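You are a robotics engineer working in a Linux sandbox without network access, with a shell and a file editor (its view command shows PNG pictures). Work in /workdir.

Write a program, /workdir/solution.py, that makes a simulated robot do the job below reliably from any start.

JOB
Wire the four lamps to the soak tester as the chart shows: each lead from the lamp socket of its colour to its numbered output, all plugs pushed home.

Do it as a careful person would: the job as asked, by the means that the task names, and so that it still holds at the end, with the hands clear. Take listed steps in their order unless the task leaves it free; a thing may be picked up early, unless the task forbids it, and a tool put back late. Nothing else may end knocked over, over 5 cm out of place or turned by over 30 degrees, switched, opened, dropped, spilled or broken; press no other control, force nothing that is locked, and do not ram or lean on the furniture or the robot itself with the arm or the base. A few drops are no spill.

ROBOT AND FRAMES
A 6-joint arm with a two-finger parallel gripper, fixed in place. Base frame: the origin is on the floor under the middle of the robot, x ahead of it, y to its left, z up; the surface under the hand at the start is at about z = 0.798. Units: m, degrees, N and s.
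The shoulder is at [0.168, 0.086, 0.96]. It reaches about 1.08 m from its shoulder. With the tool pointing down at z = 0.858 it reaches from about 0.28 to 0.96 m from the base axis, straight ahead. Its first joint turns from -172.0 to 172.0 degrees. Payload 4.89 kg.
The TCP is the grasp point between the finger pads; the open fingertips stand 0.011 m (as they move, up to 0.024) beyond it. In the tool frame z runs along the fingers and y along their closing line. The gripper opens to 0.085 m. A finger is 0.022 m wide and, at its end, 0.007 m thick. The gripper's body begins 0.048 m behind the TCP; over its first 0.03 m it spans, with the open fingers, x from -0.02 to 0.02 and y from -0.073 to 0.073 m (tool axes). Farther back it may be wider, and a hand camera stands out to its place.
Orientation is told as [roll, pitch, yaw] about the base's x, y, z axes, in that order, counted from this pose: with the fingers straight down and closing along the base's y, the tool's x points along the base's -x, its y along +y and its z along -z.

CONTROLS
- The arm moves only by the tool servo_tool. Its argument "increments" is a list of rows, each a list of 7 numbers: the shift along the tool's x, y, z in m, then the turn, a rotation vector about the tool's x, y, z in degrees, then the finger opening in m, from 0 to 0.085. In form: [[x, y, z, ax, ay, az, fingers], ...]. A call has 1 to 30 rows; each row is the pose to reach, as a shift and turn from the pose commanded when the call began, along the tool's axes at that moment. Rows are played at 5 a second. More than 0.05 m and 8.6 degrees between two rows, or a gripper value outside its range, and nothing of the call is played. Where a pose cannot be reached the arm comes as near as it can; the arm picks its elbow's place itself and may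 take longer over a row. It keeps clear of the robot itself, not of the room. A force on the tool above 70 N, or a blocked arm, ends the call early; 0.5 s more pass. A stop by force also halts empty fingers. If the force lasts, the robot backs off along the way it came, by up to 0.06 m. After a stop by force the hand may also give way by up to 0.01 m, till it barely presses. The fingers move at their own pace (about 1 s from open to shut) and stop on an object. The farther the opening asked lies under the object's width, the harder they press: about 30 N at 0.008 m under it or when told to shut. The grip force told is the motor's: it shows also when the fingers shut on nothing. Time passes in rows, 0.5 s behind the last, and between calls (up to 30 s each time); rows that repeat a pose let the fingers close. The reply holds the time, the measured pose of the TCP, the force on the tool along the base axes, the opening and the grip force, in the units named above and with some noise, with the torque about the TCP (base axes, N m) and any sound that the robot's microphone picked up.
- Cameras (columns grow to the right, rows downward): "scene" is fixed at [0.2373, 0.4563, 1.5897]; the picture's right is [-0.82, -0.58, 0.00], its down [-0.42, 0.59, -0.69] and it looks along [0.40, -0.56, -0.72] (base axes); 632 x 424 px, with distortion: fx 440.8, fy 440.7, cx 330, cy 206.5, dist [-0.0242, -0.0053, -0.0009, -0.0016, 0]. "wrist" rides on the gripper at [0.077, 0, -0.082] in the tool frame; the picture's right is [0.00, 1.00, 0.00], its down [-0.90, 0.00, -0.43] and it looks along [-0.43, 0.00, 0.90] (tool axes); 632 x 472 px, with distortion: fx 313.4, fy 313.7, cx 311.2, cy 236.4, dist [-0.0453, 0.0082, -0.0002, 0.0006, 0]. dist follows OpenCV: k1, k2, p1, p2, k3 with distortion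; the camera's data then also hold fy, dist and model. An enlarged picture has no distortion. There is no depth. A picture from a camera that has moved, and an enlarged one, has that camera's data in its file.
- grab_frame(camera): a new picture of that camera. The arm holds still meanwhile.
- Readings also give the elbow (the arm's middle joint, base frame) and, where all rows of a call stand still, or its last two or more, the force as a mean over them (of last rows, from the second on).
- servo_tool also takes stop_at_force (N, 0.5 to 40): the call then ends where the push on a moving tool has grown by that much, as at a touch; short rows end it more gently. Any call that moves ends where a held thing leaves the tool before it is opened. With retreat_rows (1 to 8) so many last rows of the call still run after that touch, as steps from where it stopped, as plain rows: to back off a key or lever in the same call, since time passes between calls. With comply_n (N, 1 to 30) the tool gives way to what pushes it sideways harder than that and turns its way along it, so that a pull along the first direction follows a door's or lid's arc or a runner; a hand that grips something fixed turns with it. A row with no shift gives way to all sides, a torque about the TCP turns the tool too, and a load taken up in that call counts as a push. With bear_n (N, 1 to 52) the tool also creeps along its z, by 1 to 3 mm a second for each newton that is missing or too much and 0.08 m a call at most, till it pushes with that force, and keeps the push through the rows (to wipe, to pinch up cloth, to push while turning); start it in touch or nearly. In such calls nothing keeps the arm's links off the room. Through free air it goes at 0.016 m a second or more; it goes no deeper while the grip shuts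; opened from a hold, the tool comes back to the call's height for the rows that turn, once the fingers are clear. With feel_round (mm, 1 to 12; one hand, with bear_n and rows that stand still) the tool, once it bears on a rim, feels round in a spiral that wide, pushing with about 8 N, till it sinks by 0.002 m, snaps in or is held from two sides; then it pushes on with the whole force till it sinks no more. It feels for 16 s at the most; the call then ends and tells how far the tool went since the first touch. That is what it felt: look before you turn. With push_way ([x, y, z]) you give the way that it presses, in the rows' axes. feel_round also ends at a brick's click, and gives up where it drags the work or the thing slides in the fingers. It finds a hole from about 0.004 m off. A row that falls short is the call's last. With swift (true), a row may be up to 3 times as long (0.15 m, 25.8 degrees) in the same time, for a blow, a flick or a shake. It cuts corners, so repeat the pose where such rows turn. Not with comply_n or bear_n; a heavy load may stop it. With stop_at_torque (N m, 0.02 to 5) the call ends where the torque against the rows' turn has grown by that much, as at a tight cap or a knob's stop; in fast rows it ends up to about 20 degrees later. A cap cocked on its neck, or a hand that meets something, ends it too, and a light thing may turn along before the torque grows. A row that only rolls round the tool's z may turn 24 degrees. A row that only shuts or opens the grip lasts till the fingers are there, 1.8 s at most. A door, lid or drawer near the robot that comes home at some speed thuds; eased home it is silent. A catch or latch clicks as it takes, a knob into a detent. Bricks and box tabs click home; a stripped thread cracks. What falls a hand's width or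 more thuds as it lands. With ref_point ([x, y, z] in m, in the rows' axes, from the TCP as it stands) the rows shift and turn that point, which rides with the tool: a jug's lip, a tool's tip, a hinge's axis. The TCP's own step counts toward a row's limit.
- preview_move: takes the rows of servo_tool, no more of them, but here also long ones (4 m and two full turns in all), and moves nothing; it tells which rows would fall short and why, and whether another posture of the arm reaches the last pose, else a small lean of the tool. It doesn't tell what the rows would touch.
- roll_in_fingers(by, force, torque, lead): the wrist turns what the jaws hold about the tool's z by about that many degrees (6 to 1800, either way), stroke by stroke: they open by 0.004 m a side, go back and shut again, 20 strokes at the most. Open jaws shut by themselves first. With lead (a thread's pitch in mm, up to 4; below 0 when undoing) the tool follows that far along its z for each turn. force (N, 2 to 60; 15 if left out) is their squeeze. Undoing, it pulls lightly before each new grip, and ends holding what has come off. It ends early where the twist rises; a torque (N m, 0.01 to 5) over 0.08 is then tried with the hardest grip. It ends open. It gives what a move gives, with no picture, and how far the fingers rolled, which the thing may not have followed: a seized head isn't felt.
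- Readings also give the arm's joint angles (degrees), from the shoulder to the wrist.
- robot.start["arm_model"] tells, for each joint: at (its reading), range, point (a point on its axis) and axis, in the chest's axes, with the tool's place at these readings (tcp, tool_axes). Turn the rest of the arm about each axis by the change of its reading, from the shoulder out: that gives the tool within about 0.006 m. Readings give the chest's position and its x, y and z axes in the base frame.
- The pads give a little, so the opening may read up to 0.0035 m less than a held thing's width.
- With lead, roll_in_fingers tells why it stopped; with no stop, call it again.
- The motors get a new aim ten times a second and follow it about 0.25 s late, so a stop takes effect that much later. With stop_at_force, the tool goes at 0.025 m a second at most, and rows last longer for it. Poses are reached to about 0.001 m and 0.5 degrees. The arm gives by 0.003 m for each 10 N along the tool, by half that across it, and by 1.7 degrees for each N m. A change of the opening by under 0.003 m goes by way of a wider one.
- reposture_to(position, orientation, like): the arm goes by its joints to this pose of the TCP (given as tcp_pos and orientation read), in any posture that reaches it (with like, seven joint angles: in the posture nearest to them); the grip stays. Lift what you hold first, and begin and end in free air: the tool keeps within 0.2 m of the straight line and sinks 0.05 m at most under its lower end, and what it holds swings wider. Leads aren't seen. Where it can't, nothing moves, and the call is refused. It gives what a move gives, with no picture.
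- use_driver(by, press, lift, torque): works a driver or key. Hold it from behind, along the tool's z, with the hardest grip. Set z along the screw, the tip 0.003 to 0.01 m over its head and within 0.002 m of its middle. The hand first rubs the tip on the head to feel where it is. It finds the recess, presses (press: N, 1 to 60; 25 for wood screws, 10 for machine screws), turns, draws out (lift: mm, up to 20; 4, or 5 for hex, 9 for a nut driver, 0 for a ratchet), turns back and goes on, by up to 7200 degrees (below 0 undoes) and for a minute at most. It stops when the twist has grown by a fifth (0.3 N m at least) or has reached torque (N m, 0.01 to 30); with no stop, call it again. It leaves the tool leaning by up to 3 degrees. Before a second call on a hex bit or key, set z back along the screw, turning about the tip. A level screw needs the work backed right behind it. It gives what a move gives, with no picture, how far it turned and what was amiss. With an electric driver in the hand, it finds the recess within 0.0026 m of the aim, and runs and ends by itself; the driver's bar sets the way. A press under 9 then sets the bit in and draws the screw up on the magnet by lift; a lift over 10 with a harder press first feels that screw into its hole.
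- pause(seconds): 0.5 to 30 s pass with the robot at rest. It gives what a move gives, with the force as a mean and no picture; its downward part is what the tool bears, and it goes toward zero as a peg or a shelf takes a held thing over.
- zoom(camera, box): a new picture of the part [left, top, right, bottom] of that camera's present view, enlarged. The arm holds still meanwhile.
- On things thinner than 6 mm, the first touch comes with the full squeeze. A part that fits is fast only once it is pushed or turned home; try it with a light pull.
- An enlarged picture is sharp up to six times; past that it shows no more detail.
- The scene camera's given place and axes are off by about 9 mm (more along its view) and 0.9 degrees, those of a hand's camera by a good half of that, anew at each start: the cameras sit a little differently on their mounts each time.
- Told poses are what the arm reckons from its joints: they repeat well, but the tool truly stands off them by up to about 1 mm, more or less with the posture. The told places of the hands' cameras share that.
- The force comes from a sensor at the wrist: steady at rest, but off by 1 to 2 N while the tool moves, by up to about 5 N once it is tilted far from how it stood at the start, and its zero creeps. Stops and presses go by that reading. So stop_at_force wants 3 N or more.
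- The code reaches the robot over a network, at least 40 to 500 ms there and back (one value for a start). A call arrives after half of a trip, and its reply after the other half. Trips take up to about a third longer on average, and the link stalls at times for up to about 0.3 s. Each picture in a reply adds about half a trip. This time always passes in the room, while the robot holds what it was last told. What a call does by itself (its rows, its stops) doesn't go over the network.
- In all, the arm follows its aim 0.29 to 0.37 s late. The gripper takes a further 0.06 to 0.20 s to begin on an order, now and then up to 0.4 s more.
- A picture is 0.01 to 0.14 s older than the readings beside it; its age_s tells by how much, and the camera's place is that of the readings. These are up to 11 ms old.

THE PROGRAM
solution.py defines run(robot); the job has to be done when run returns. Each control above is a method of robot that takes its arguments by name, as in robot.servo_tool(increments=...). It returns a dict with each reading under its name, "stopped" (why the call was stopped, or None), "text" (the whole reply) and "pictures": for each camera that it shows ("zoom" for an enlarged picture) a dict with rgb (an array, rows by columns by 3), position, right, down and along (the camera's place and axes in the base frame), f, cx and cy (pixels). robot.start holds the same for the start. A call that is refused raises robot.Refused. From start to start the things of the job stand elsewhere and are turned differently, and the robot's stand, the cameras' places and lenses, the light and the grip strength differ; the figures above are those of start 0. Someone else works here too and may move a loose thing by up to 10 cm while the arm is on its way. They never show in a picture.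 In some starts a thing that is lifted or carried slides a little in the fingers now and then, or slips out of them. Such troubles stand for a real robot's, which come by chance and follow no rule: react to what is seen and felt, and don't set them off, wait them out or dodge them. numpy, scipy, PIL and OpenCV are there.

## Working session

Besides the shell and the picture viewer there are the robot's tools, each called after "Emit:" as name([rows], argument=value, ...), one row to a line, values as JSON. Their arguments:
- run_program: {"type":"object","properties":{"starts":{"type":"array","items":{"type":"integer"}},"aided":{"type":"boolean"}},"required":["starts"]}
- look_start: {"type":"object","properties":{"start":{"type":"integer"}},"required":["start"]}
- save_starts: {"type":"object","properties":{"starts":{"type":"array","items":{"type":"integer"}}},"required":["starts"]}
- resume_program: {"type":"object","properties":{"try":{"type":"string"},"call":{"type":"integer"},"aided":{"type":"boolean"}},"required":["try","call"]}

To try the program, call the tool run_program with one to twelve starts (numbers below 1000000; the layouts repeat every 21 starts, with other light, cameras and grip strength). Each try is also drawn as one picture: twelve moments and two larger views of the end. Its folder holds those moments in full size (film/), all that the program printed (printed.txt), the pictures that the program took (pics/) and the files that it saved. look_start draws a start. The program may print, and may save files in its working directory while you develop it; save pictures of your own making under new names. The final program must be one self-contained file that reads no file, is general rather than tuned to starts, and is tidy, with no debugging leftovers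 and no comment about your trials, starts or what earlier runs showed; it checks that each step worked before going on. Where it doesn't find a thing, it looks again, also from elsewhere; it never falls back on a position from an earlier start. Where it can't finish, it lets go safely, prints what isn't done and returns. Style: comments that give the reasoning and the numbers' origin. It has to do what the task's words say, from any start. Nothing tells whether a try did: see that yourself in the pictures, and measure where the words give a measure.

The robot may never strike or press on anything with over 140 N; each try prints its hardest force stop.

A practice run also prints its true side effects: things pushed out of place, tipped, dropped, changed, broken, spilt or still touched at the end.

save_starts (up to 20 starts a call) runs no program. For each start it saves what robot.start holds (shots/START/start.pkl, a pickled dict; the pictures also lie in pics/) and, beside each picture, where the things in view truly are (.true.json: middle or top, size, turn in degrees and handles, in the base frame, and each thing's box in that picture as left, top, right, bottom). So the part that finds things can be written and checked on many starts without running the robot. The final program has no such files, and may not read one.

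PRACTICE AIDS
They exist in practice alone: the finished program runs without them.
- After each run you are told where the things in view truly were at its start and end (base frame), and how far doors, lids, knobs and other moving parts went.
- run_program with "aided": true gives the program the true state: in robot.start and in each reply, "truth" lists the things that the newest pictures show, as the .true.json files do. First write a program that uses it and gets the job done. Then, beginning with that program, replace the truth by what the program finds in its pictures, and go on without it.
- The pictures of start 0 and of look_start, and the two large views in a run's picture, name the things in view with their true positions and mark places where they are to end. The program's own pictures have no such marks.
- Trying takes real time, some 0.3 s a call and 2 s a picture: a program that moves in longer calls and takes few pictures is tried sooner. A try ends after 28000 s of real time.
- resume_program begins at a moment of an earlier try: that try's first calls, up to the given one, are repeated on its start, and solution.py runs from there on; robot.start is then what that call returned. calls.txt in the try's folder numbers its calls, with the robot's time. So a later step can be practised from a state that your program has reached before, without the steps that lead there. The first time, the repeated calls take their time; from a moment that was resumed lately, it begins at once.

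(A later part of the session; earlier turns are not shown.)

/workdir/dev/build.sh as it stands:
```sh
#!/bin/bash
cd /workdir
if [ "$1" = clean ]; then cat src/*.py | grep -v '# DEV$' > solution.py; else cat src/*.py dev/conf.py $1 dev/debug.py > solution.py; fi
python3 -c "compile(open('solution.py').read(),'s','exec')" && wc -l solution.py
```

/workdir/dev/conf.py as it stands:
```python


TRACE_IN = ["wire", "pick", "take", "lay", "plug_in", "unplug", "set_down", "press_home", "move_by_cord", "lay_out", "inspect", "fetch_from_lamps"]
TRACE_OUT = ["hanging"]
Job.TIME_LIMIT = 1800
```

```bash
cd /workdir && diff tmp/sol_037.py tmp/sol_next.py
```

```text
191a192
>         self.jolts = []          # places where a move that should have been free was stopped
266a268
>             self.jolts.append(self.p)
281,285c283,290
<         poses = self.rows(stations, step=0.025)
<         if not self.play(poses, stop_at_force=12):
<             reached = np.argmin([np.linalg.norm(p - self.p) for p, _ in poses])
<             self.move(poses[:reached + 1][::-1][:5])
<             raise Trouble("the lead is caught on something")
---
>         path = self.rows(stations, step=0.001)
>         if not self.play(self.rows(stations, step=0.025), stop_at_force=12):
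>             self.jolts.append(self.p)
>             reached = np.argmin([np.linalg.norm(p - self.p) for p, _ in path])
>             if "on the row's line" in self.stopped:
>                 self.aim_p, self.aim_r = path[reached]
>             self.move(path[reached::-25][:5])
>             raise Trouble("the hand or the lead is caught on something")
288,289c293,294
<         """At rest in free air, poses are reached to about 1 mm.  Any more is an error in the
<         commanded pose as kept here, which a stop has left behind."""
---
>         """At rest in free air, poses are reached to about 1 mm and 0.5 degrees.  Any more is an
>         error in the commanded pose as kept here, which a stop has left behind."""
291a297,298
>         if np.linalg.norm(turn_of(self.aim_r.T @ self.r)) > 0.6:
>             self.aim_r = self.r
894,895c901,903
<     # Middles of its coloured fields, triangulated: lamp A orange, lamp A blue, lamp B ...
<     FIELDS = np.array([[u, 0.188 - 0.0413 * row, 0] for row in range(4) for u in (-0.027, 0.130)])
---
>     # Its orange and its blue fields each form a block of four rows, lamp A at the top.
>     # These are the blocks' left, bottom, right and top edges, triangulated.
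>     BLOCKS = np.array([[-0.0785, 0.0455, 0.0185, 0.209], [0.0845, 0.0455, 0.181, 0.209]])
906a915,920
>     def bounds(self, view, pixels):
>         """The left, bottom, right and top edge on the card of what shows at these pixels."""
>         rays, eye = view.rays(pixels) @ self.r, (view.p - self.origin) @ self.r
>         flat = eye[:2] - rays[:, :2] * eye[2] / rays[:, 2:]
>         return np.r_[flat.min(0), flat.max(0)]
> 
912a927,938
> def block_outline(view, colour, scale):
>     """The outline of the largest patch of a colour.  Small print and cords, under 5 mm thick,
>     are wiped out first; then the figures and the gaps between the fields are filled."""
>     mask = view.mask(colour)
>     for operation, size in ((cv2.MORPH_OPEN, 0.005), (cv2.MORPH_CLOSE, 0.015)):
>         mask = cv2.morphologyEx(mask, operation, np.ones([int(size * scale) | 1] * 2, np.uint8))
>     shapes, _ = cv2.findContours(mask, cv2.RETR_EXTERNAL, cv2.CHAIN_APPROX_SIMPLE)
>     if not shapes:
>         raise Trouble("the chart is not in view")
>     return cv2.convexHull(max(shapes, key=cv2.contourArea))[:, 0]
> 
> 
914,926c940,949
<     """The chart, and the rays to the middles of its eight fields."""
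<     pixels = np.zeros((8, 2))
<     for first, colour in enumerate(COLOURS):
<         shapes, _ = cv2.findContours(view.mask(colour, 0.7), cv2.RETR_EXTERNAL, cv2.CHAIN_APPROX_SIMPLE)
<         fields = [cv2.moments(cv2.convexHull(shape)) for shape in shapes
<                   if cv2.contourArea(shape) > max(150, 0.8 * cv2.contourArea(cv2.convexHull(shape)))]
<         fields = sorted(fields, key=lambda m: -m["m00"])[:4]
<         if len(fields) < 4:
<             raise Trouble("the chart's fields are not all in view")
<         middles = np.array([[m["m10"] / m["m00"], m["m01"] / m["m00"]] for m in fields])
<         pixels[first::2] = middles[np.argsort(-view.rays(middles)[:, 2])]
<     fit = least_squares(lambda pose: (view.project(Chart(fixture, pose).at(Chart.FIELDS)) - pixels).ravel(),
<                         [0.17, 0.0, 0.0], x_scale=[0.01, 0.01, 3.0])
---
>     """The chart, and the middles of its eight fields in the order of the lamp sockets."""
>     guess = [0.17, 0.0, 0.0]  # just behind the tester
>     outlines = [block_outline(view, colour, view.scale(Chart(fixture, guess).origin)) for colour in COLOURS]
> 
>     def blocks(pose):
>         return np.array([Chart(fixture, pose).bounds(view, pixels) for pixels in outlines])
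> 
>     fit = least_squares(lambda pose: (blocks(pose) - Chart.BLOCKS).ravel(), guess, x_scale=[0.01, 0.01, 3.0])
>     if np.abs(fit.fun).max() > 0.012:  # under a third of a row
>         raise Trouble("the coloured patches in view do not form the chart")
928,930c951,952
<     if np.abs(fit.fun).max() > 0.012 * view.scale(chart.origin):  # under a third of a row
<         raise Trouble("the coloured fields in view do not form the chart")
<     return chart, view.rays(pixels)
---
>     return chart, chart.at(np.array([[(left + right) / 2, top - (top - bottom) * (row + 0.5) / 4, 0]
>                                      for row in range(4) for left, bottom, right, top in blocks(fit.x)]))
943,945c965,966
<     chart, rays = find_chart(chart_view, fixture)
<     right, up, normal = chart.r.T
<     middles = chart_view.p + rays * ((chart.origin - chart_view.p) @ normal / (rays @ normal))[:, None]
---
>     chart, middles = find_chart(chart_view, fixture)
>     right, up, _ = chart.r.T
1153a1175
>     OVERHANG = (0.06, -0.29)  # x and y to which the last output's arch then leans out, as pictures show it
1167a1190
>         self.tugged = set()   # sockets whose plug may have been pulled at
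1375,1376c1398,1400
<         across another.  Lifting suits the wrist best by the near plug at +y and by the far plug at -y."""
<         y = self.fixture.local(grip.seen.centre)[1]
---
>         across another.  Lifting suits the wrist best by the near plug at +y and by the far plug at -y.
>         But the last output's arch hangs out over the table, and may hook on a hand that is under it."""
>         x, y, _ = self.fixture.local(grip.seen.centre)
1378c1402,1403
<         return grip.cost + 15 * abs(y) + 2.5 * awkward + 5 * self.missed(grip.seen)
---
>         hooking = np.hypot(x - self.OVERHANG[0], y - self.OVERHANG[1]) < 0.075
>         return grip.cost + 15 * abs(y) + 2.5 * awkward + 5 * self.missed(grip.seen) + 6 * hooking
1528,1529c1553,1555
<         # On the table it stays 6 cm beside the board, but may have to come in for the arm's reach.
<         lanes = [y] if abs(y) < 0.25 else np.sign(y) * np.arange(max(abs(y), 0.31), 0.309, -0.06)
---
>         # On the table it stays 6 cm beside the board, and 10 cm where the arches hang out, as far as the arm reaches.
>         beside = 0.31 if y > 0 else 0.35
>         lanes = [y] if abs(y) < 0.25 else np.sign(y) * np.arange(max(abs(y), beside), 0.309, -0.04)
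1769a1796
>         self.note_tugs()
1771a1799,1808
>     def note_tugs(self):
>         """A cord that holds the hand back can draw its plugs up by 2 mm, which makes no pop and looks
>         like a plug that merely leans.  So the leads within reach of a jolt are pressed again at the end."""
>         while self.arm.jolts:
>             place = self.arm.jolts.pop()
>             for lead in self.wiring.items():
>                 arch = self.fixture.at(SOCKETS[list(lead)].mean(0) + 0.06 * UP)
>                 if np.linalg.norm(arch - place) < 0.18:  # half the arch's span, and the hand up to its camera
>                     self.tugged |= self.bench.seated.intersection(lead)
> 
1839,1840c1876,1879
<         for socket in high | hidden if pops > len(empty | high) else high:
<             self.attempt("A plug that is not seen to be home", self.press_home, socket)
---
>         doubtful = high | self.tugged | (hidden if pops > len(empty | high) else set())
>         self.tugged = set()
>         for socket in sorted(doubtful & self.bench.seated):
>             self.attempt("A plug that may not be home", self.press_home, socket)
1852c1891
<             checked = self.attempt("Checking the plugs", self.inspect) and not self.arm.sounds["pop"]
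---
>             checked = self.attempt("Checking the plugs", self.inspect) and not (self.arm.sounds["pop"] or self.tugged)
```

Emit:
resume_program(try="037_start114", call=415, aided=true)

```text
start 114: the program ran to its end; ended at 812 s after 27 calls; force stops 0; side effects: none; picture: runs/041_start114/film.png
truly, at the start (base frame, m): orange test lead middle [0.558, -0.279, 0.743]; orange plug middle [0.455, -0.175, 0.747], turned -136.0 degrees; orange plug middle [0.66, -0.385, 0.747], turned -136.0 degrees; blue test lead middle [0.133, -0.709, 0.743]; blue plug middle [0.026, -0.609, 0.747], turned -133.0 degrees; blue plug middle [0.241, -0.809, 0.747], turned -133.0 degrees; orange test lead middle [0.589, -0.254, 0.743]; orange plug middle [0.491, -0.149, 0.747], turned -137.0 degrees; orange plug middle [0.689, -0.358, 0.747], turned -137.0 degrees; blue test lead middle [0.179, -0.797, 0.743]; blue plug middle [0.082, -0.69, 0.747], turned -137.0 degrees; blue plug middle [0.277, -0.902, 0.747], turned -137.0 degrees; orange test lead middle [0.708, -0.315, 0.743]; orange plug middle [0.613, -0.202, 0.747], turned -140.0 degrees; orange plug middle [0.801, -0.428, 0.747], turned -140.0 degrees; blue test lead middle [0.105, -0.795, 0.743]
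truly, at the end (base frame, m): orange test lead middle [0.248, -0.703, 0.878]; blue test lead middle [0.097, -0.808, 0.747]; blue plug middle [-0.006, -0.703, 0.748], turned 38.0 degrees; blue plug middle [0.215, -0.876, 0.748], turned 99.0 degrees; orange test lead middle [0.39, -0.582, 0.879]; orange plug middle [0.456, -0.569, 0.813], turned 166.0 degrees; orange test lead middle [0.483, -0.502, 0.881]; orange plug middle [0.541, -0.484, 0.813], turned 167.0 degrees; orange test lead middle [0.49, -0.467, 0.854]; orange plug middle [0.499, -0.527, 0.813], turned 156.0 degrees; orange plug middle [0.527, -0.385, 0.808], turned 45.0 degrees; supply carton middle [0.265, -1.128, 0.77], turned -141.0 degrees
a: the hand or the lead is caught on something.
```

```bash
cd /workdir && cat runs/041_start114/log.txt | tail -40; dev/build.sh clean; python3 dev/lint.py; cmp solution.py tmp/sol_next.py && echo same
```

```text
[752s c3 p1] table [('Plug(c=[ 0.099 -0.292 -0.048] pin=[0.977 0.211 0.021] s=0.00)', 3.8), ('Plug(c=[-0.197 -0.304 -0.049] pin=[-0.999 -0.043  0.   ] s=0.00)', 0.0)]
[752s c3 p1] drawback Grip(c=[ 0.099 -0.292 -0.048] pin=[0.977 0.211 0.021] cost=3.8 held=[-5.427 -0.    24.43 ] 40) 14.1909
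[752s c3 p1] drawback Grip(c=[-0.197 -0.304 -0.049] pin=[-0.999 -0.043  0.   ] cost=0.0 held=[-3.129 -0.    22.501] 40) 7.0547
[752s c3 p1] > pick Grip(c=[ 0.099 -0.292 -0.048] pin=[0.977 0.211 0.021] cost=3.8 held=[-5.427 -0.    24.43 ] 40) 8
[757s c6 p2] pick sees Plug(c=[ 0.098 -0.293 -0.049] pin=[0.999 0.036 0.   ] s=1.00) ['TRUE c=[ 0.097 -0.293 -0.047] yaw=2 tilt=90']
[757s c6 p2] > take Grip(c=[ 0.098 -0.292 -0.049] pin=[0.978 0.209 0.   ] cost=1.1 held=[-3.129  0.    22.501] 40)
[760s c8 p2] STOP stopped in row 6: the force on the tool changed by as much as was asked; the commanded pose now lies on the row's line, as far along as the tool got
[762s c9 p2] closed 0.0147 [-0.26  0.88 -2.02]
[762s c9 p2] > lay 8 0
[762s c10 p2] hoist -0.09 1 -0.019 8 -0.14
[768s c11 p2] STOP stopped in row 7: the force on the tool changed by as much as was asked; the commanded pose now lies on the row's line, as far along as the tool got
[770s c12 p2] PRINT a: the hand or the lead is caught on something.
[772s c14 p2] ERR [ 5.369  0.922 -0.575] [-0.357 -2.374 -1.48 ] {5, 6, 7, 13, 14, 15} [ 0.079 -0.299 -0.015]
[772s c14 p2] > lay_out
[772s c15 p2] hoist -0.09 0 -0.019 -23 -0.14
[804s c21 p2] STOP stopped in row 8: the force on the tool changed by as much as was asked; the commanded pose now lies on the row's line, as far along as the tool got
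[812s c27 p2] ERR [-4.64   0.534 -3.109] [ 1.503 -2.109 -0.615] {5, 6, 7, 13, 14, 15}
[812s c27 p2] END real 146
1906 solution.py
same
```

```bash
cd /workdir && sed -n 1,251p src/b_arm.py
```

```text
# ---------------------------------------------------------------- the arm

class Kinematics:
    """The arm's model, used to see beforehand whether a move can be made."""

    def __init__(self, start):
        model = start["arm_model"]
        self.used = [i for i, axis in enumerate(model["axis"]) if np.any(axis)]
        chest, axes = np.array(start["chest position"]), np.array(start["chest axes"])
        self.at = np.array(model["at"])[self.used]
        self.low, self.high = np.array(model["range"])[self.used].T
        self.points = chest + np.array(model["point"])[self.used] @ axes
        self.axes = unit(np.array(model["axis"])[self.used] @ axes)
        self.tcp = chest + np.array(model["tcp"]) @ axes
        self.tool = Rotation.from_matrix((np.array(model["tool_axes"]) @ axes).T).as_matrix()

    def forward(self, q):
        """TCP, tool axes, and each joint's point and axis at joint angles q."""
        rot, shift = np.eye(3), np.zeros(3)
        points, axes = np.empty((6, 3)), np.empty((6, 3))
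        for i, step in enumerate(turn(self.axes * (q - self.at)[:, None])):
            points[i], axes[i] = rot @ self.points[i] + shift, rot @ self.axes[i]
            rot = rot @ step
            shift = points[i] - rot @ self.points[i]
        return rot @ self.tcp + shift, rot @ self.tool, points, axes

    def follow(self, q, position, rot):
        """Joint angles for a pose, reached from q; None if it is too near a limit."""
        q = np.array(q, float)
        least = 0.0 if self.margin(q) > 0 else self.margin(q) - 1  # an arm at a limit may leave it
        for _ in range(40):
            p, r, points, axes = self.forward(q)
            error = np.r_[position - p, np.radians(turn_of(rot @ r.T))]
            if np.abs(error).max() < 5e-4:
                return q if self.margin(q) > least else None
            jacobian = np.vstack([np.cross(axes, p - points).T, axes.T])
            step = jacobian.T @ np.linalg.solve(jacobian @ jacobian.T + 1e-4 * np.eye(6), error)
            q += np.degrees(step) * min(1.0, 0.4 / np.abs(step).max())
        return None

    def margin(self, q):
        """Degrees to spare.  The model is good to 6 mm only, so the elbow stays 18 degrees
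        bent; the wrist stays 20 degrees off its singular posture.  The last two terms keep
        the upper arm off the robot's body, whose outline was mapped with preview_move."""
        return min((q - self.low).min() - 6, (self.high - q).min() - 6, q[2] - 18, q[4] - 20, 160 - q[4],
                   q[0] + 105.5 + 0.6 * max(0.0, q[1] - 22), q[1] + 14 + 0.55 * max(0.0, 48 - q[0]))

    def solve(self, position, rot):
        """Joint angles for a pose in the posture of the start, whatever the way there."""
        wrist = position - 0.24 * rot[:, 2] - self.points[0]
        bearing = np.degrees(np.arctan2(wrist[1], wrist[0]) - np.arcsin(
            min(0.9, 0.134 / np.hypot(wrist[0], wrist[1]))))  # 0.134: the wrist's side offset
        q = np.array([bearing, 20.0, 90.0, 110.0, 90.0, 0.0])
        _, r, _, axes = self.forward(q)
        twist = turn_of(turn_onto(rot[:, 2], r[:, 2]) @ rot @ r.T) @ axes[5]
        for spin in (twist, twist - 360 * np.sign(twist)):
            q[5] = spin
            found = self.follow(q, position, rot) if abs(spin) < 230 else None
            if found is not None and self.margin(found) > 0:
                return found
        return None

    def balls(self, q):
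        """Balls (x, y, z, radius) round the forearm's end and the wrist joints."""
        _, _, points, axes = self.forward(q)
        elbow, first, second, flange = points[2:]
        third = flange - 0.1 * axes[5]  # where the last two axes cross
        forearm = [first + 0.3 * (elbow - first), first, first + 0.35 * (first - second)]
        wrist = [(first + second) / 2, second + 0.3 * (second - third), second, (second + third) / 2,
                 *(third + along * axes[5] for along in (-0.03, 0.0, 0.05, 0.1, 0.15))]
        return np.c_[forearm + wrist, [0.075] * len(forearm) + [0.052] * len(wrist)]


@functools.lru_cache
def hand_balls(opening):
    """Balls (x, y, z, radius) in tool axes that fill the hand and its camera,
    after the given finger sizes and pictures of the linkage."""
    half = opening / 2
    balls = [[0, 0, -0.095, 0.042], [0, 0, -0.13, 0.042], [0, 0, -0.16, 0.042],
             [0, 0, -0.07, 0.026], [-0.04, 0, -0.115, 0.018],
             [0.082, 0, -0.093, 0.021], [0.055, 0, -0.11, 0.015]]
    for side in (-1, 1):
        for x in (-0.009, 0.0, 0.009):
            balls += [[x, side * (half + y), TIP_Z - 0.002, 0.002] for y in (0.002, 0.005)]
            balls += [[x * 0.8, side * (half + 0.004), TIP_Z - z, 0.004] for z in (0.009, 0.018)]
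        for x in (-0.006, 0.006):
            balls += [[x, side * (half + 0.006), -0.004, 0.006],
                      [x, side * (half + 0.011), -0.019, 0.008],
                      [x, side * (half + 0.025), -0.028, 0.008],
                      [x * 2, side * (half / 2 + 0.012), -0.042, 0.009]]
        balls += [[0, side * (half * 0.75 + 0.034), -0.041, 0.01],
                  [0, side * (half * 0.5 + 0.044), -0.055, 0.01],
                  [0, side * (half * 0.2 + 0.056), -0.07, 0.011],
                  [0, side * 0.044, -0.078, 0.012]]
    return np.array(balls, float)


class Arm:
    """Moves the tool.  Rows count from the commanded pose, so that is kept here."""

    ROW_M, ROW_DEG, ROWS = 0.049, 8.4, 30  # just under servo_tool's limits

    def __init__(self, robot):
        self.robot = robot
        self.model = Kinematics(robot.start)
        self.sounds = Counter()  # how often each sound was heard
        self.jolts = []          # places where a move that should have been free was stopped
        self.take(robot.start)
        self.aim_p, self.aim_r = self.p, self.r
        self.opening = min(robot.start["width"], 0.085)

    def take(self, reply):
        self.p = np.array(reply["tcp_pos"])
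        self.r = Rotation.from_euler("xyz", reply["orientation"], degrees=True).as_matrix() @ TOOL_DOWN
        self.q = np.array(reply["joint angles"])[self.model.used]
        self.force = np.array(reply.get("mean force", reply["contact_force"]))
        self.width, self.time = reply["width"], reply["time_s"]
        self.stopped = reply["stopped"]
        for line in re.findall(r"heard: (.*)", reply["text"]):
            self.sounds.update(re.findall(r"snap|pop", line))

    def row(self, p, r):
        return [*map(float, self.aim_r.T @ (p - self.aim_p)), *map(float, turn_of(self.aim_r.T @ r)),
                float(self.opening)]

    def allows(self, poses):
        """Ask the robot whether it can follow the poses; the model does not show its stand."""
        stride = -(-len(poses) // self.ROWS)
        rows = np.array([self.row(p, r) for p, r in poses[::-stride][::-1]])
        for last, spin in zip(rows[:, 3:6], rows[1:, 3:6]):
            if np.linalg.norm(spin - last) > 180:  # go on turning the same way past half a turn
                spin *= 1 - 360 / np.linalg.norm(spin)
        return "would fall short" not in self.robot.preview_move(increments=rows.tolist())

    def play(self, poses, **options):
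        """Run the poses as rows; False if the robot ended them early."""
        while poses:
            rows = []
            for p, r in poses[:self.ROWS]:
                if rows and np.linalg.norm(rows[-1][3:6]) > 150:  # rotation vectors wrap at 180
                    break
                rows.append(self.row(p, r))
            reply = self.robot.servo_tool(increments=rows, **options)
            self.take(reply)
            if self.stopped or "out of reach" in reply["text"]:
                self.aim_p, self.aim_r = self.p, self.r
                self.stopped = self.stopped or "out of reach"
                return False
            self.aim_p, self.aim_r = poses[len(rows) - 1]
            poses = poses[len(rows):]
        return True

    def rows(self, stations, point=np.zeros(3), step=ROW_M, start=None):
        """Poses that take a point of the tool along straight lines.  A station is
        (place, tool axes) or (place, tool axes, step)."""
        last_p, last_r = start or (self.aim_p, self.aim_r)
        poses = []
        for station in stations:
            place, rot = station[:2]
            origin, spin = last_p + last_r @ point, turn_of(last_r.T @ rot)
            angle = np.linalg.norm(spin)
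            length = np.linalg.norm(place - origin) + np.radians(angle) * np.linalg.norm(point)
            count = int(np.ceil(max(length / (station[2:] or [step])[0], angle / self.ROW_DEG, 1e-6)))
            for t in np.arange(1, count + 1) / count:
                r = last_r @ turn(spin * t)
                poses.append((origin + (place - origin) * t - r @ point, r))
            last_p, last_r = poses[-1]
        return poses

    def joints_along(self, poses, q=None):
        """The joint angles at each pose, or None if the arm cannot follow them."""
        q, found = self.q if q is None else q, []
        for p, r in poses:
            q = self.model.follow(q, p, r)
            if q is None:
                return None
            found.append(q)
        return found

    def move(self, stations, point=np.zeros(3), step=ROW_M, rest=0):
        poses = self.rows(stations, point, step)
        if not self.play(poses + poses[-1:] * rest):
            self.jolts.append(self.p)
            raise Trouble(f"a move ended early: {self.stopped}")

    def feel(self, p, r, force):
        """Go slowly towards a pose; whether the tool met something on the way."""
        poses, way = self.rows([(p, r)], step=0.005), unit(p - self.aim_p)
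        if self.play(poses + poses[-1:] * 2, stop_at_force=force):
            return False
        if "on the row's line" in self.stopped:  # the measured pose is off by what the touch bends
            self.aim_p, self.aim_r = p + way * ((self.p - p) @ way), r
        return True

    def lift(self, stations):
        """Follow the stations slowly, and give slack again if what the tool holds is held back.  A lead
        weighs next to nothing, but the force reading wanders by up to 7 N as the tool tilts."""
        path = self.rows(stations, step=0.001)
        if not self.play(self.rows(stations, step=0.025), stop_at_force=12):
            self.jolts.append(self.p)
            reached = np.argmin([np.linalg.norm(p - self.p) for p, _ in path])
            if "on the row's line" in self.stopped:
                self.aim_p, self.aim_r = path[reached]
            self.move(path[reached::-25][:5])
            raise Trouble("the hand or the lead is caught on something")

    def recentre(self):
        """At rest in free air, poses are reached to about 1 mm and 0.5 degrees.  Any more is an
        error in the commanded pose as kept here, which a stop has left behind."""
        if np.linalg.norm(self.aim_p - self.p) > 0.002:
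            log("recentre", (self.aim_p - self.p) * 1e3, turn_of(self.aim_r @ self.r.T))  # DEV
            self.aim_p = self.p
        if np.linalg.norm(turn_of(self.aim_r.T @ self.r)) > 0.6:
            log("recentre turn", turn_of(self.aim_r.T @ self.r))  # DEV
            self.aim_r = self.r

    def glide(self, places, point, step=0.04):
        """Take a point of the tool through places without setting a hanging lead swinging:
        the path is averaged twice over the swing's period of 0.9 s, which is 4.5 rows."""
        path = np.array([p for p, _ in self.rows([(place, self.aim_r) for place in places], point, step)])
        period = np.array([0.25, 1, 1, 1, 1, 0.25]) / 4.5
        steps = convolve(np.diff(path, axis=0, prepend=[self.aim_p]), np.convolve(period, period)[:, None])
        self.move([(p, self.aim_r) for p in self.aim_p + np.cumsum(steps, axis=0)])

    def rest(self, seconds):
        self.take(self.robot.pause(seconds=seconds))

    def grip(self, opening):
        self.opening = opening
        self.play([(self.aim_p, self.aim_r)])

    def swing(self, p, r, start=None, q=None):
        """Stations to a pose.  They turn the tool the way the joints allow, which
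        may be the long way round, and bow in where the line leaves the reach."""
        from_p, from_r = start or (self.aim_p, self.aim_r)
        q = self.q if q is None else q
        goal = self.model.solve(p, r)
        if goal is None:
            return None
        options = [[(p, r)]]
        middle = [self.model.forward(q + (goal - q) * t)[:2] for t in (0.25, 0.5, 0.75)]
        options.append([(from_p + (p - from_p) * t, m[1]) for t, m in zip((0.25, 0.5, 0.75), middle)]
                       + [(p, r)])
        options.append([(np.maximum(m[0], [-9, -9, min(from_p[2], p[2])]), m[1]) for m in middle]
                       + [(p, r)])
        for stations in options:
            if self.joints_along(self.rows(stations, start=(from_p, from_r)), q) is not None:
                return stations
        return None
```

```bash
cd /workdir && grep -n "recentre" src/*.py; cat runs/040_start114/log.txt | grep -n "ERR\|STOP\|PRINT" | head
```

```text
src/b_arm.py:209:    def recentre(self):
src/b_arm.py:213:            log("recentre", (self.aim_p - self.p) * 1e3, turn_of(self.aim_r @ self.r.T))  # DEV
src/b_arm.py:216:            log("recentre turn", turn_of(self.aim_r.T @ self.r))  # DEV
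src/g_job.py:473:            arm.recentre()
8:[760s c8 p2] STOP stopped in row 7: the force on the tool changed by as much as was asked; the commanded pose now lies on the row's line, as far along as the tool got
12:[768s c11 p2] STOP stopped in row 7: the force on the tool changed by as much as was asked; the commanded pose now lies on the row's line, as far along as the tool got
13:[770s c12 p2] PRINT Output 1: the hand or the lead is caught on something.
16:[803s c20 p2] STOP stopped in row 7: the force on the tool changed by as much as was asked; the commanded pose now lies on the row's line, as far along as the tool got
38:[882s c57 p8] PRINT Output 1: the free end cannot be gripped where it lies.
```

```bash
cd /workdir && sed -n 1,330p src/g_job.py
```

```text
# ---------------------------------------------------------------- the job

class Job:
    """Each lead goes into the tester first.  On the way there its other end is laid
    on top of a lamp, where it is then picked up for the lamp's socket."""

    # Height of a carried plug over the sockets: the lead hangs 0.24 m down from it.
    CARRY_Z = 0.30
    HOVER = 0.015  # height of the pin over its socket, from where the hand camera sees both
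    HOME = 0.0083  # a pin that is home reads 9.4 mm deep, give or take 0.35
    # Where the free plug's pin is set down, as x and as y from the middle of a lamp.  The plug
    # comes to lie some 45 mm nearer to the tester and 20 mm towards -y, which is then amid the
    # lamp's flat top, 80 mm wide.  A lead that is laid again drifts less, so the later places differ.
    LANDINGS = ((-0.16, 0.018), (-0.16, 0.012), (-0.145, 0.012), (-0.16, 0.0), (-0.13, 0.018), (-0.145, -0.01))
    # The hand's heading while the lead hangs: half-way between the lamps and the row of outputs,
    # which leaves the cord just enough twist for its arch to lean towards the finished leads.
    HANG_HEADINGS = (-124, -109, -139)
    OVERHANG = (0.06, -0.29)  # x and y to which the last output's arch then leans out, as pictures show it

    TIME_LIMIT = 2700  # seconds, three times what the job takes; then no new step is begun

    def __init__(self, robot):
        self.arm = Arm(robot)
        self.camera = Camera(robot, self.arm)
        self.start = robot.start
        self.mishaps = (Trouble, robot.Refused, ValueError)  # the last: a fit to a picture that shows nothing
        self.bench = self.fixture = None
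        self.wiring = {}      # tester socket -> lamp socket
        self.held = None      # the gripped plug, in tool axes
        self.lanes = []       # y of the strips of table where a lead can be put back, the freest first
        self.strayed = False  # whether a loose lead may have been left on the lamps
        self.misses = []      # places of plugs that could not be picked up
        self.tugged = set()   # sockets whose plug may have been pulled at
        self.stuck = False    # whether a plugged lead's free end lies where it cannot be had
        self.leftward = False  # whether the last lead's free end tended towards +y

    def colour(self, socket):
        return COLOURS[self.wiring.get(socket, socket) % 2]

    # ---- getting about

    def go(self, stations, point=np.zeros(3), step=Arm.ROW_M):
        if not self.bench.clear(stations, point):
            raise Trouble("the way is not clear")
        self.arm.move(stations, point, step)

    def travel(self, p, r):
        stations = self.bench.route(p, r)
        if stations is None:
            raise Trouble("no clear way to the next place")
        self.arm.move(stations, rest=1)

    def aim(self, target, heading, slant, distance):
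        """Point the camera at a place, from as near the wanted side as the arm allows."""
        self.arm.opening = 0.0  # shut fingers hide least, and hook no cord
        for turned, steeper in ((0, 0), (25, 0), (-25, 0), (0, 12), (0, -12), (50, 0), (-50, 0), (90, 0), (-90, 0)):
            stations = self.bench.route(*self.camera.pose_for(
                target, self.fixture.heading(heading + turned), slant + steeper, distance))
            if stations is not None:
                return self.arm.move(stations, rest=1)
        raise Trouble("no clear way to a viewpoint")

    def picture(self, target, heading, slant, distance, radius):
        self.aim(target, heading, slant, distance)
        return self.camera.zoom(target, radius)

    def withdraw(self):
        """Open, and draw the fingers back along themselves so that they hook no cord."""
        arm = self.arm
        arm.grip(max(OPEN, arm.opening))
        self.held = None
        back = -arm.aim_r[:, 2]
        for offset in (0.08 * back, 0.05 * back, 0.025 * back + 0.03 * UP, 0.04 * UP):
            stations = [(arm.aim_p + offset, arm.aim_r)]
            if self.bench.clear(stations, margin=-0.001):
                return arm.move(stations, step=0.025)

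    # ---- finding the fixture and reading the chart

    def sight_fixture(self):
        """The fixture's rough place, from the first pictures or from a look round."""
        arm, height = self.arm, 0.798  # the height that the task gives
        scene = self.start["pictures"]["scene"]
        views = [self.camera.look(), View(scene, colour_cast(scene))]
        fixture = max((find_fixture(view, height) for view in views), key=lambda found: found[1])[0]
        shoulder = arm.model.points[0]
        for bearing in (0, -45, -90, 0, 45, 90):
            heading = turn(UP * bearing)[:, 0]
            target = np.r_[(shoulder + 0.55 * heading)[:2], height]
            stations = fixture is None and arm.swing(*self.camera.pose_for(target, heading, 20, 0.5))
            if stations and arm.allows(arm.rows(stations)):
                arm.move(stations, rest=1)
                fixture = find_fixture(self.camera.look(), height)[0]
        if fixture is None:
            raise Trouble("the lamp board is not in sight")
        return fixture

    def place(self, fixture):
        self.bench = self.bench or Bench(self.arm, fixture)
        self.fixture = self.bench.fixture = fixture

    def survey(self, aside):
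        """Measure the fixture's place and the camera's mounting error, and read the chart.
        All viewpoints are turned by `aside` degrees."""
        self.place(self.sight_fixture())
        # A part of the row can be mistaken for its neighbour, so all eight rings must show.
        for slant in (12, 28, 40):
            self.aim(self.fixture.at([0.04, 0, 0]), aside, slant, 0.42)
            views = [self.camera.look()]
            fixture, rings = find_fixture(views[0], self.fixture.pose[2])
            if fixture is not None:
                self.place(fixture)
            if rings == 8:
                break
        else:
            raise Trouble("the row of lamp sockets is not all in sight")
        for heading, slant, distance in ((-90, 12, 0.42), (-75, 45, 0.19), (0, 45, 0.36)):
            self.aim(self.fixture.at([0.06, 0, 0]), heading + aside, slant, distance)
            views.append(self.camera.look())
        fixture, mount_error, misfit = calibrate(views, self.fixture, self.camera.mount_error)
        if misfit > 0.5:
            raise Trouble("the pictures of the sockets disagree")
        self.place(fixture)
        self.camera.mount_error = mount_error
        self.read(views[-1])

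    def read(self, plate_view):
        middle = self.fixture.at([0.21, -0.04, 0.03])
        for heading, slant, radius in ((0, 38, 0.21), (0, 28, 0.3), (-20, 35, 0.25), (20, 35, 0.25)):
            chart_view = self.picture(middle, heading, slant, 0.46, radius)
            for plate in (plate_view, chart_view):
                try:
                    self.bench.chart, outputs = read_chart(chart_view, plate, self.fixture)
                except Trouble as trouble:
                    print(f"Reading the chart: {trouble}.")
                    continue
                self.wiring = {output: lamp for lamp, output in enumerate(outputs)}
                return
        raise Trouble("the chart cannot be read")

    # ---- picking up

    def seated_plugs(self):
        return [self.bench.plug_in(socket) for socket in self.bench.seated]

    def loose_things(self, view, colour):
        """The loose plugs of a colour in a picture, all loose plugs, and the cords."""
        seated = self.seated_plugs()
        found = {c: [settle(plug, view, self.fixture) for plug in find_plugs(view, c, self.fixture, seated)]
                 for c in COLOURS}
        plugs = found["orange"] + found["blue"]
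        return found[colour], plugs, cord_points(view, self.fixture, plugs + seated)

    def best_grip(self, plug, socket, plugs=(), cords=np.zeros((0, 3))):
        others = [other for other in plugs if np.linalg.norm(other.centre - plug.centre) > 0.012]
        return next(self.bench.grips(plug, socket, others, cords), None)

    def missed(self, plug):
        """How often a pick went wrong at this place."""
        return sum(np.linalg.norm(place - plug.centre) < 0.01 for place in self.misses)

    def pick(self, grip, socket, views=(), neighbours=()):
        """Look again from just before the grip, in case the plug was moved, and take it.  `neighbours`
        are plugs that the fingers may now hide.  On the lamps, the earlier `views` add the plug's
        height; there its own cord, which rises behind it, would seem to lie in the way, so only the
        table's cords are minded."""
        arm, colour = self.arm, self.colour(socket)
        self.misses.append(grip.seen.centre)
        arm.opening = grip.opening
        self.travel(*grip.backed(BACK_OFF))
        for _ in range(3):
            last, view = grip, self.camera.zoom(grip.seen.centre, 0.04)
            if views:  # of three pictures, two alone give a support under 0.6
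                plug, things = fit_plug([view, *views], colour, last.seen, reach=0.004), ()
                found = plug.support > 0.62
            else:
                mine, plugs, cords = self.loose_things(view, colour)
                plug = min(mine, key=lambda p: np.linalg.norm(p.centre - last.seen.centre), default=None)
                found, things = plug is not None, ([*plugs, *neighbours], cords)
            log("pick sees", _show(plug), truth_near(last.seen.centre))  # DEV
            if not found:
                raise Trouble(f"the {colour} plug is not where it was")
            grip = self.best_grip(plug, socket, *things)
            if grip is None:
                raise Trouble(f"there is no room for the fingers at the {colour} plug")
            arm.opening = grip.opening
            if np.linalg.norm(turn_of(last.r.T @ grip.r)) > 30 or arm.joints_along([grip.backed(0.0)]) is None:
                self.travel(*grip.backed(BACK_OFF))
            elif np.linalg.norm(grip.plug.centre - last.plug.centre) > 0.012:
                self.go([grip.backed(BACK_OFF)], step=0.02)
            else:
                break
        if not self.take(grip):
            raise Trouble(f"the fingers shut to {arm.width * 1000:.1f} mm, which is no plug")
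        self.misses.pop()

    def take(self, grip):
        """Make a grip from just behind it; whether the fingers then hold a plug."""
        arm = self.arm
        arm.move([grip.backed(0.02)], step=0.02, rest=1)
        sag = arm.aim_p - arm.p
        # In the last 3 mm, a touch is only the fingertips on the surface under the plug.
        if arm.feel(grip.p + sag, grip.r, 7) and np.linalg.norm(arm.p - grip.p) > 0.003:
            raise Trouble("the fingers landed on something")
        held = grip.plug.seen_from(arm.p, arm.r)
        arm.grip(0.0)
        log("closed", arm.width, arm.force)  # DEV
        if self.has_plug():
            # The fingers centre the plug and line it up, so only its place in their plane counts.
            self.held = Plug(held.centre * [1, 0, 1], held.pin * [1, 0, 1])
        return self.has_plug()

    def has_plug(self):
        return abs(self.arm.width - 2 * PLUG_R + 0.0005) < 0.0022  # the pads give a little

    def has_anything(self):
        return self.arm.width > 0.0008

    # ---- finding a loose lead

    def table_places(self, colour):
        """Places beside the fixture to look for loose leads, the colour's usual side first."""
        side = 1 if colour == "orange" else -1
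        return [self.fixture.at([0, side * y, TABLE_Z]) for y in (0.36, 0.48, -0.36, -0.48)]

    def fetch_from_table(self, socket):
        """Take a lead that lies beside the fixture by one of its plugs; False if there is none to take."""
        colour, local = self.colour(socket), self.fixture.local
        for place in self.table_places(colour):
            self.aim(place, 90 * np.sign(local(place)[1]), 18, 0.35)
            mine, plugs, cords = self.loose_things(self.camera.look(), colour)
            grips = [self.best_grip(plug, socket, plugs, cords) for plug in mine
                     if abs(local(plug.centre)[1]) > 0.24 and self.missed(plug) < 2]
            log("table", [(_show(g.plug), round(g.cost, 1)) if g else None for g in grips])  # DEV
            if any(grips):
                grip = min(filter(None, grips), key=self.drawback)
                self.note_lanes(grip.seen.centre, cords)
                self.pick(grip, socket, neighbours=[plug for plug in plugs if plug is not grip.seen])
                return True
        return False

    def drawback(self, grip):
        """What speaks against a grip on the table.  The nearest lead goes first, so that none is drawn
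        across another.  Lifting suits the wrist best by the near plug at +y and by the far plug at -y.
        But the last output's arch hangs out over the table, and may hook on a hand that is under it."""
        x, y, _ = self.fixture.local(grip.seen.centre)
        awkward = y * (grip.seen.pin @ self.fixture.x) > 0
        hooking = np.hypot(x - self.OVERHANG[0], y - self.OVERHANG[1]) < 0.075
        return grip.cost + 15 * abs(y) + 2.5 * awkward + 5 * self.missed(grip.seen) + 6 * hooking

    def note_lanes(self, taken, cords):
        """Rank the table's lanes by how few cords cross them once the lead at `taken` is gone."""
        own, y = self.fixture.local(taken)[1], self.fixture.local(cords)[:, 1]
        y = y[np.abs(y - own) > 0.015]
        # From 7 cm beside the board, which leaves room for the hand, to the table's end.
        lanes = np.sign(own) * np.arange(0.32, 0.55, 0.02)
        self.lanes = sorted(lanes, key=lambda lane: np.sum(np.abs(y - lane) < 0.025))

    def plugs_on_lamps(self, colour, y):
        """The loose plugs that lie on top of the fixture about this y, the nearest first, each
        with its two pictures.  One from above finds a plug; one from the side tells its height."""
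        fixture = self.fixture
        place = fixture.at([-0.07, y, STRIP_Z])
        top = self.picture(place, 0, 10, 0.33, 0.15)
        log("top", truth_of(colour))  # DEV
        sockets = [self.bench.plug_in(s) for s in self.bench.seated | set(range(8))]
        lines = []
        for pixel, half_width in thick_spots(top, colour):
            ray = top.rays(pixel)[0]
            line = top.p + ray * (fixture.pose[2] + np.arange(0.0, 0.035, 0.003)[:, None] - top.p[2]) / ray[2]
            x, y, _ = fixture.local(line[5])
            if (half_width > 0.6 * PLUG_R * top.scale(line[5]) and x < 0.11 and abs(y) < 0.245
                    and not in_line(top, ray, sockets, 0.02)):
                lines.append(line)
        for line in sorted(lines, key=lambda line: np.linalg.norm(line[5] - place))[:3]:
            side = self.picture(line[5], -110, 45, 0.21, 0.07)
            plug = plug_at([top, side], colour, line)
            log("side", _show(plug))  # DEV
            if plug is not None:
                yield plug, (top, side)

    def fetch_from_lamps(self, socket):
        """Take a lead that was left on the lamps by one of its plugs; False if there is none to take."""
        for y in (0.12, -0.12):
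            for plug, views in self.plugs_on_lamps(self.colour(socket), y):
                grip = self.missed(plug) < 2 and self.best_grip(plug, socket)
                if grip:
                    self.pick(grip, socket, views)
                    return True
        return False

    def move_by_cord(self, colour, places):
        """Pinch a cord at one of the places and lay its lead out afresh; False if none is to be had."""
        arm, fixture = self.arm, self.fixture
        for place in places:
            views = [self.picture(place, heading, slant, 0.33, 0.16) for heading, slant in ((0, 8), (-90, 30), (0, 38))]
            _, plugs, cords = self.loose_things(views[0], colour)
            # Only a cord that lies flat shows at the same place from all sides.  Those among
            # the sockets belong to leads that are plugged in.
            x, y, _ = fixture.local(cords).T
            flat = np.min([view.sample(colour, cords, 0.0) for view in views], axis=0) > PURE[colour]
            points = cords[flat & ((x < -0.05) | (np.abs(y) > 0.255))][::5]
            pose = self.bench.pinch(points[np.argsort(np.linalg.norm(points - place, axis=1))], plugs, cords)
            log("cords", len(cords), len(points), pose and fixture.local(pose[0]))  # DEV
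            if pose is None:
                continue
            if abs(fixture.local(place)[1]) > 0.255:
                self.note_lanes(pose[0], cords)
            (p, r), arm.opening = pose, PINCH
            self.travel(p + 0.06 * UP, r)
            arm.move([(p + 0.03 * UP, r)], rest=1)
            if arm.feel(p - 0.003 * UP, r, 4) and arm.p[2] > p[2] + 0.003:
                raise Trouble("the fingers landed on something")
            arm.move([(arm.p + 0.0005 * UP, r)])
            arm.grip(0.0)
            log("pinched", arm.width, arm.p - p, arm.force)  # DEV
            if not self.has_anything():
                raise Trouble("the fingers missed the cord")
            self.held = Plug([0, 0, TIP_Z], [1, 0, 0])
            self.lay_out()
            return True
        return False

    def fetch(self, socket):
        """Take a loose lead of the socket's colour by one of its plugs.  Where no plug has room
        round it, a lead is first moved by its cord."""
        colour = self.colour(socket)
        if self.strayed:  # it must not stay on the lamps, to be taken for another lead's free end
```

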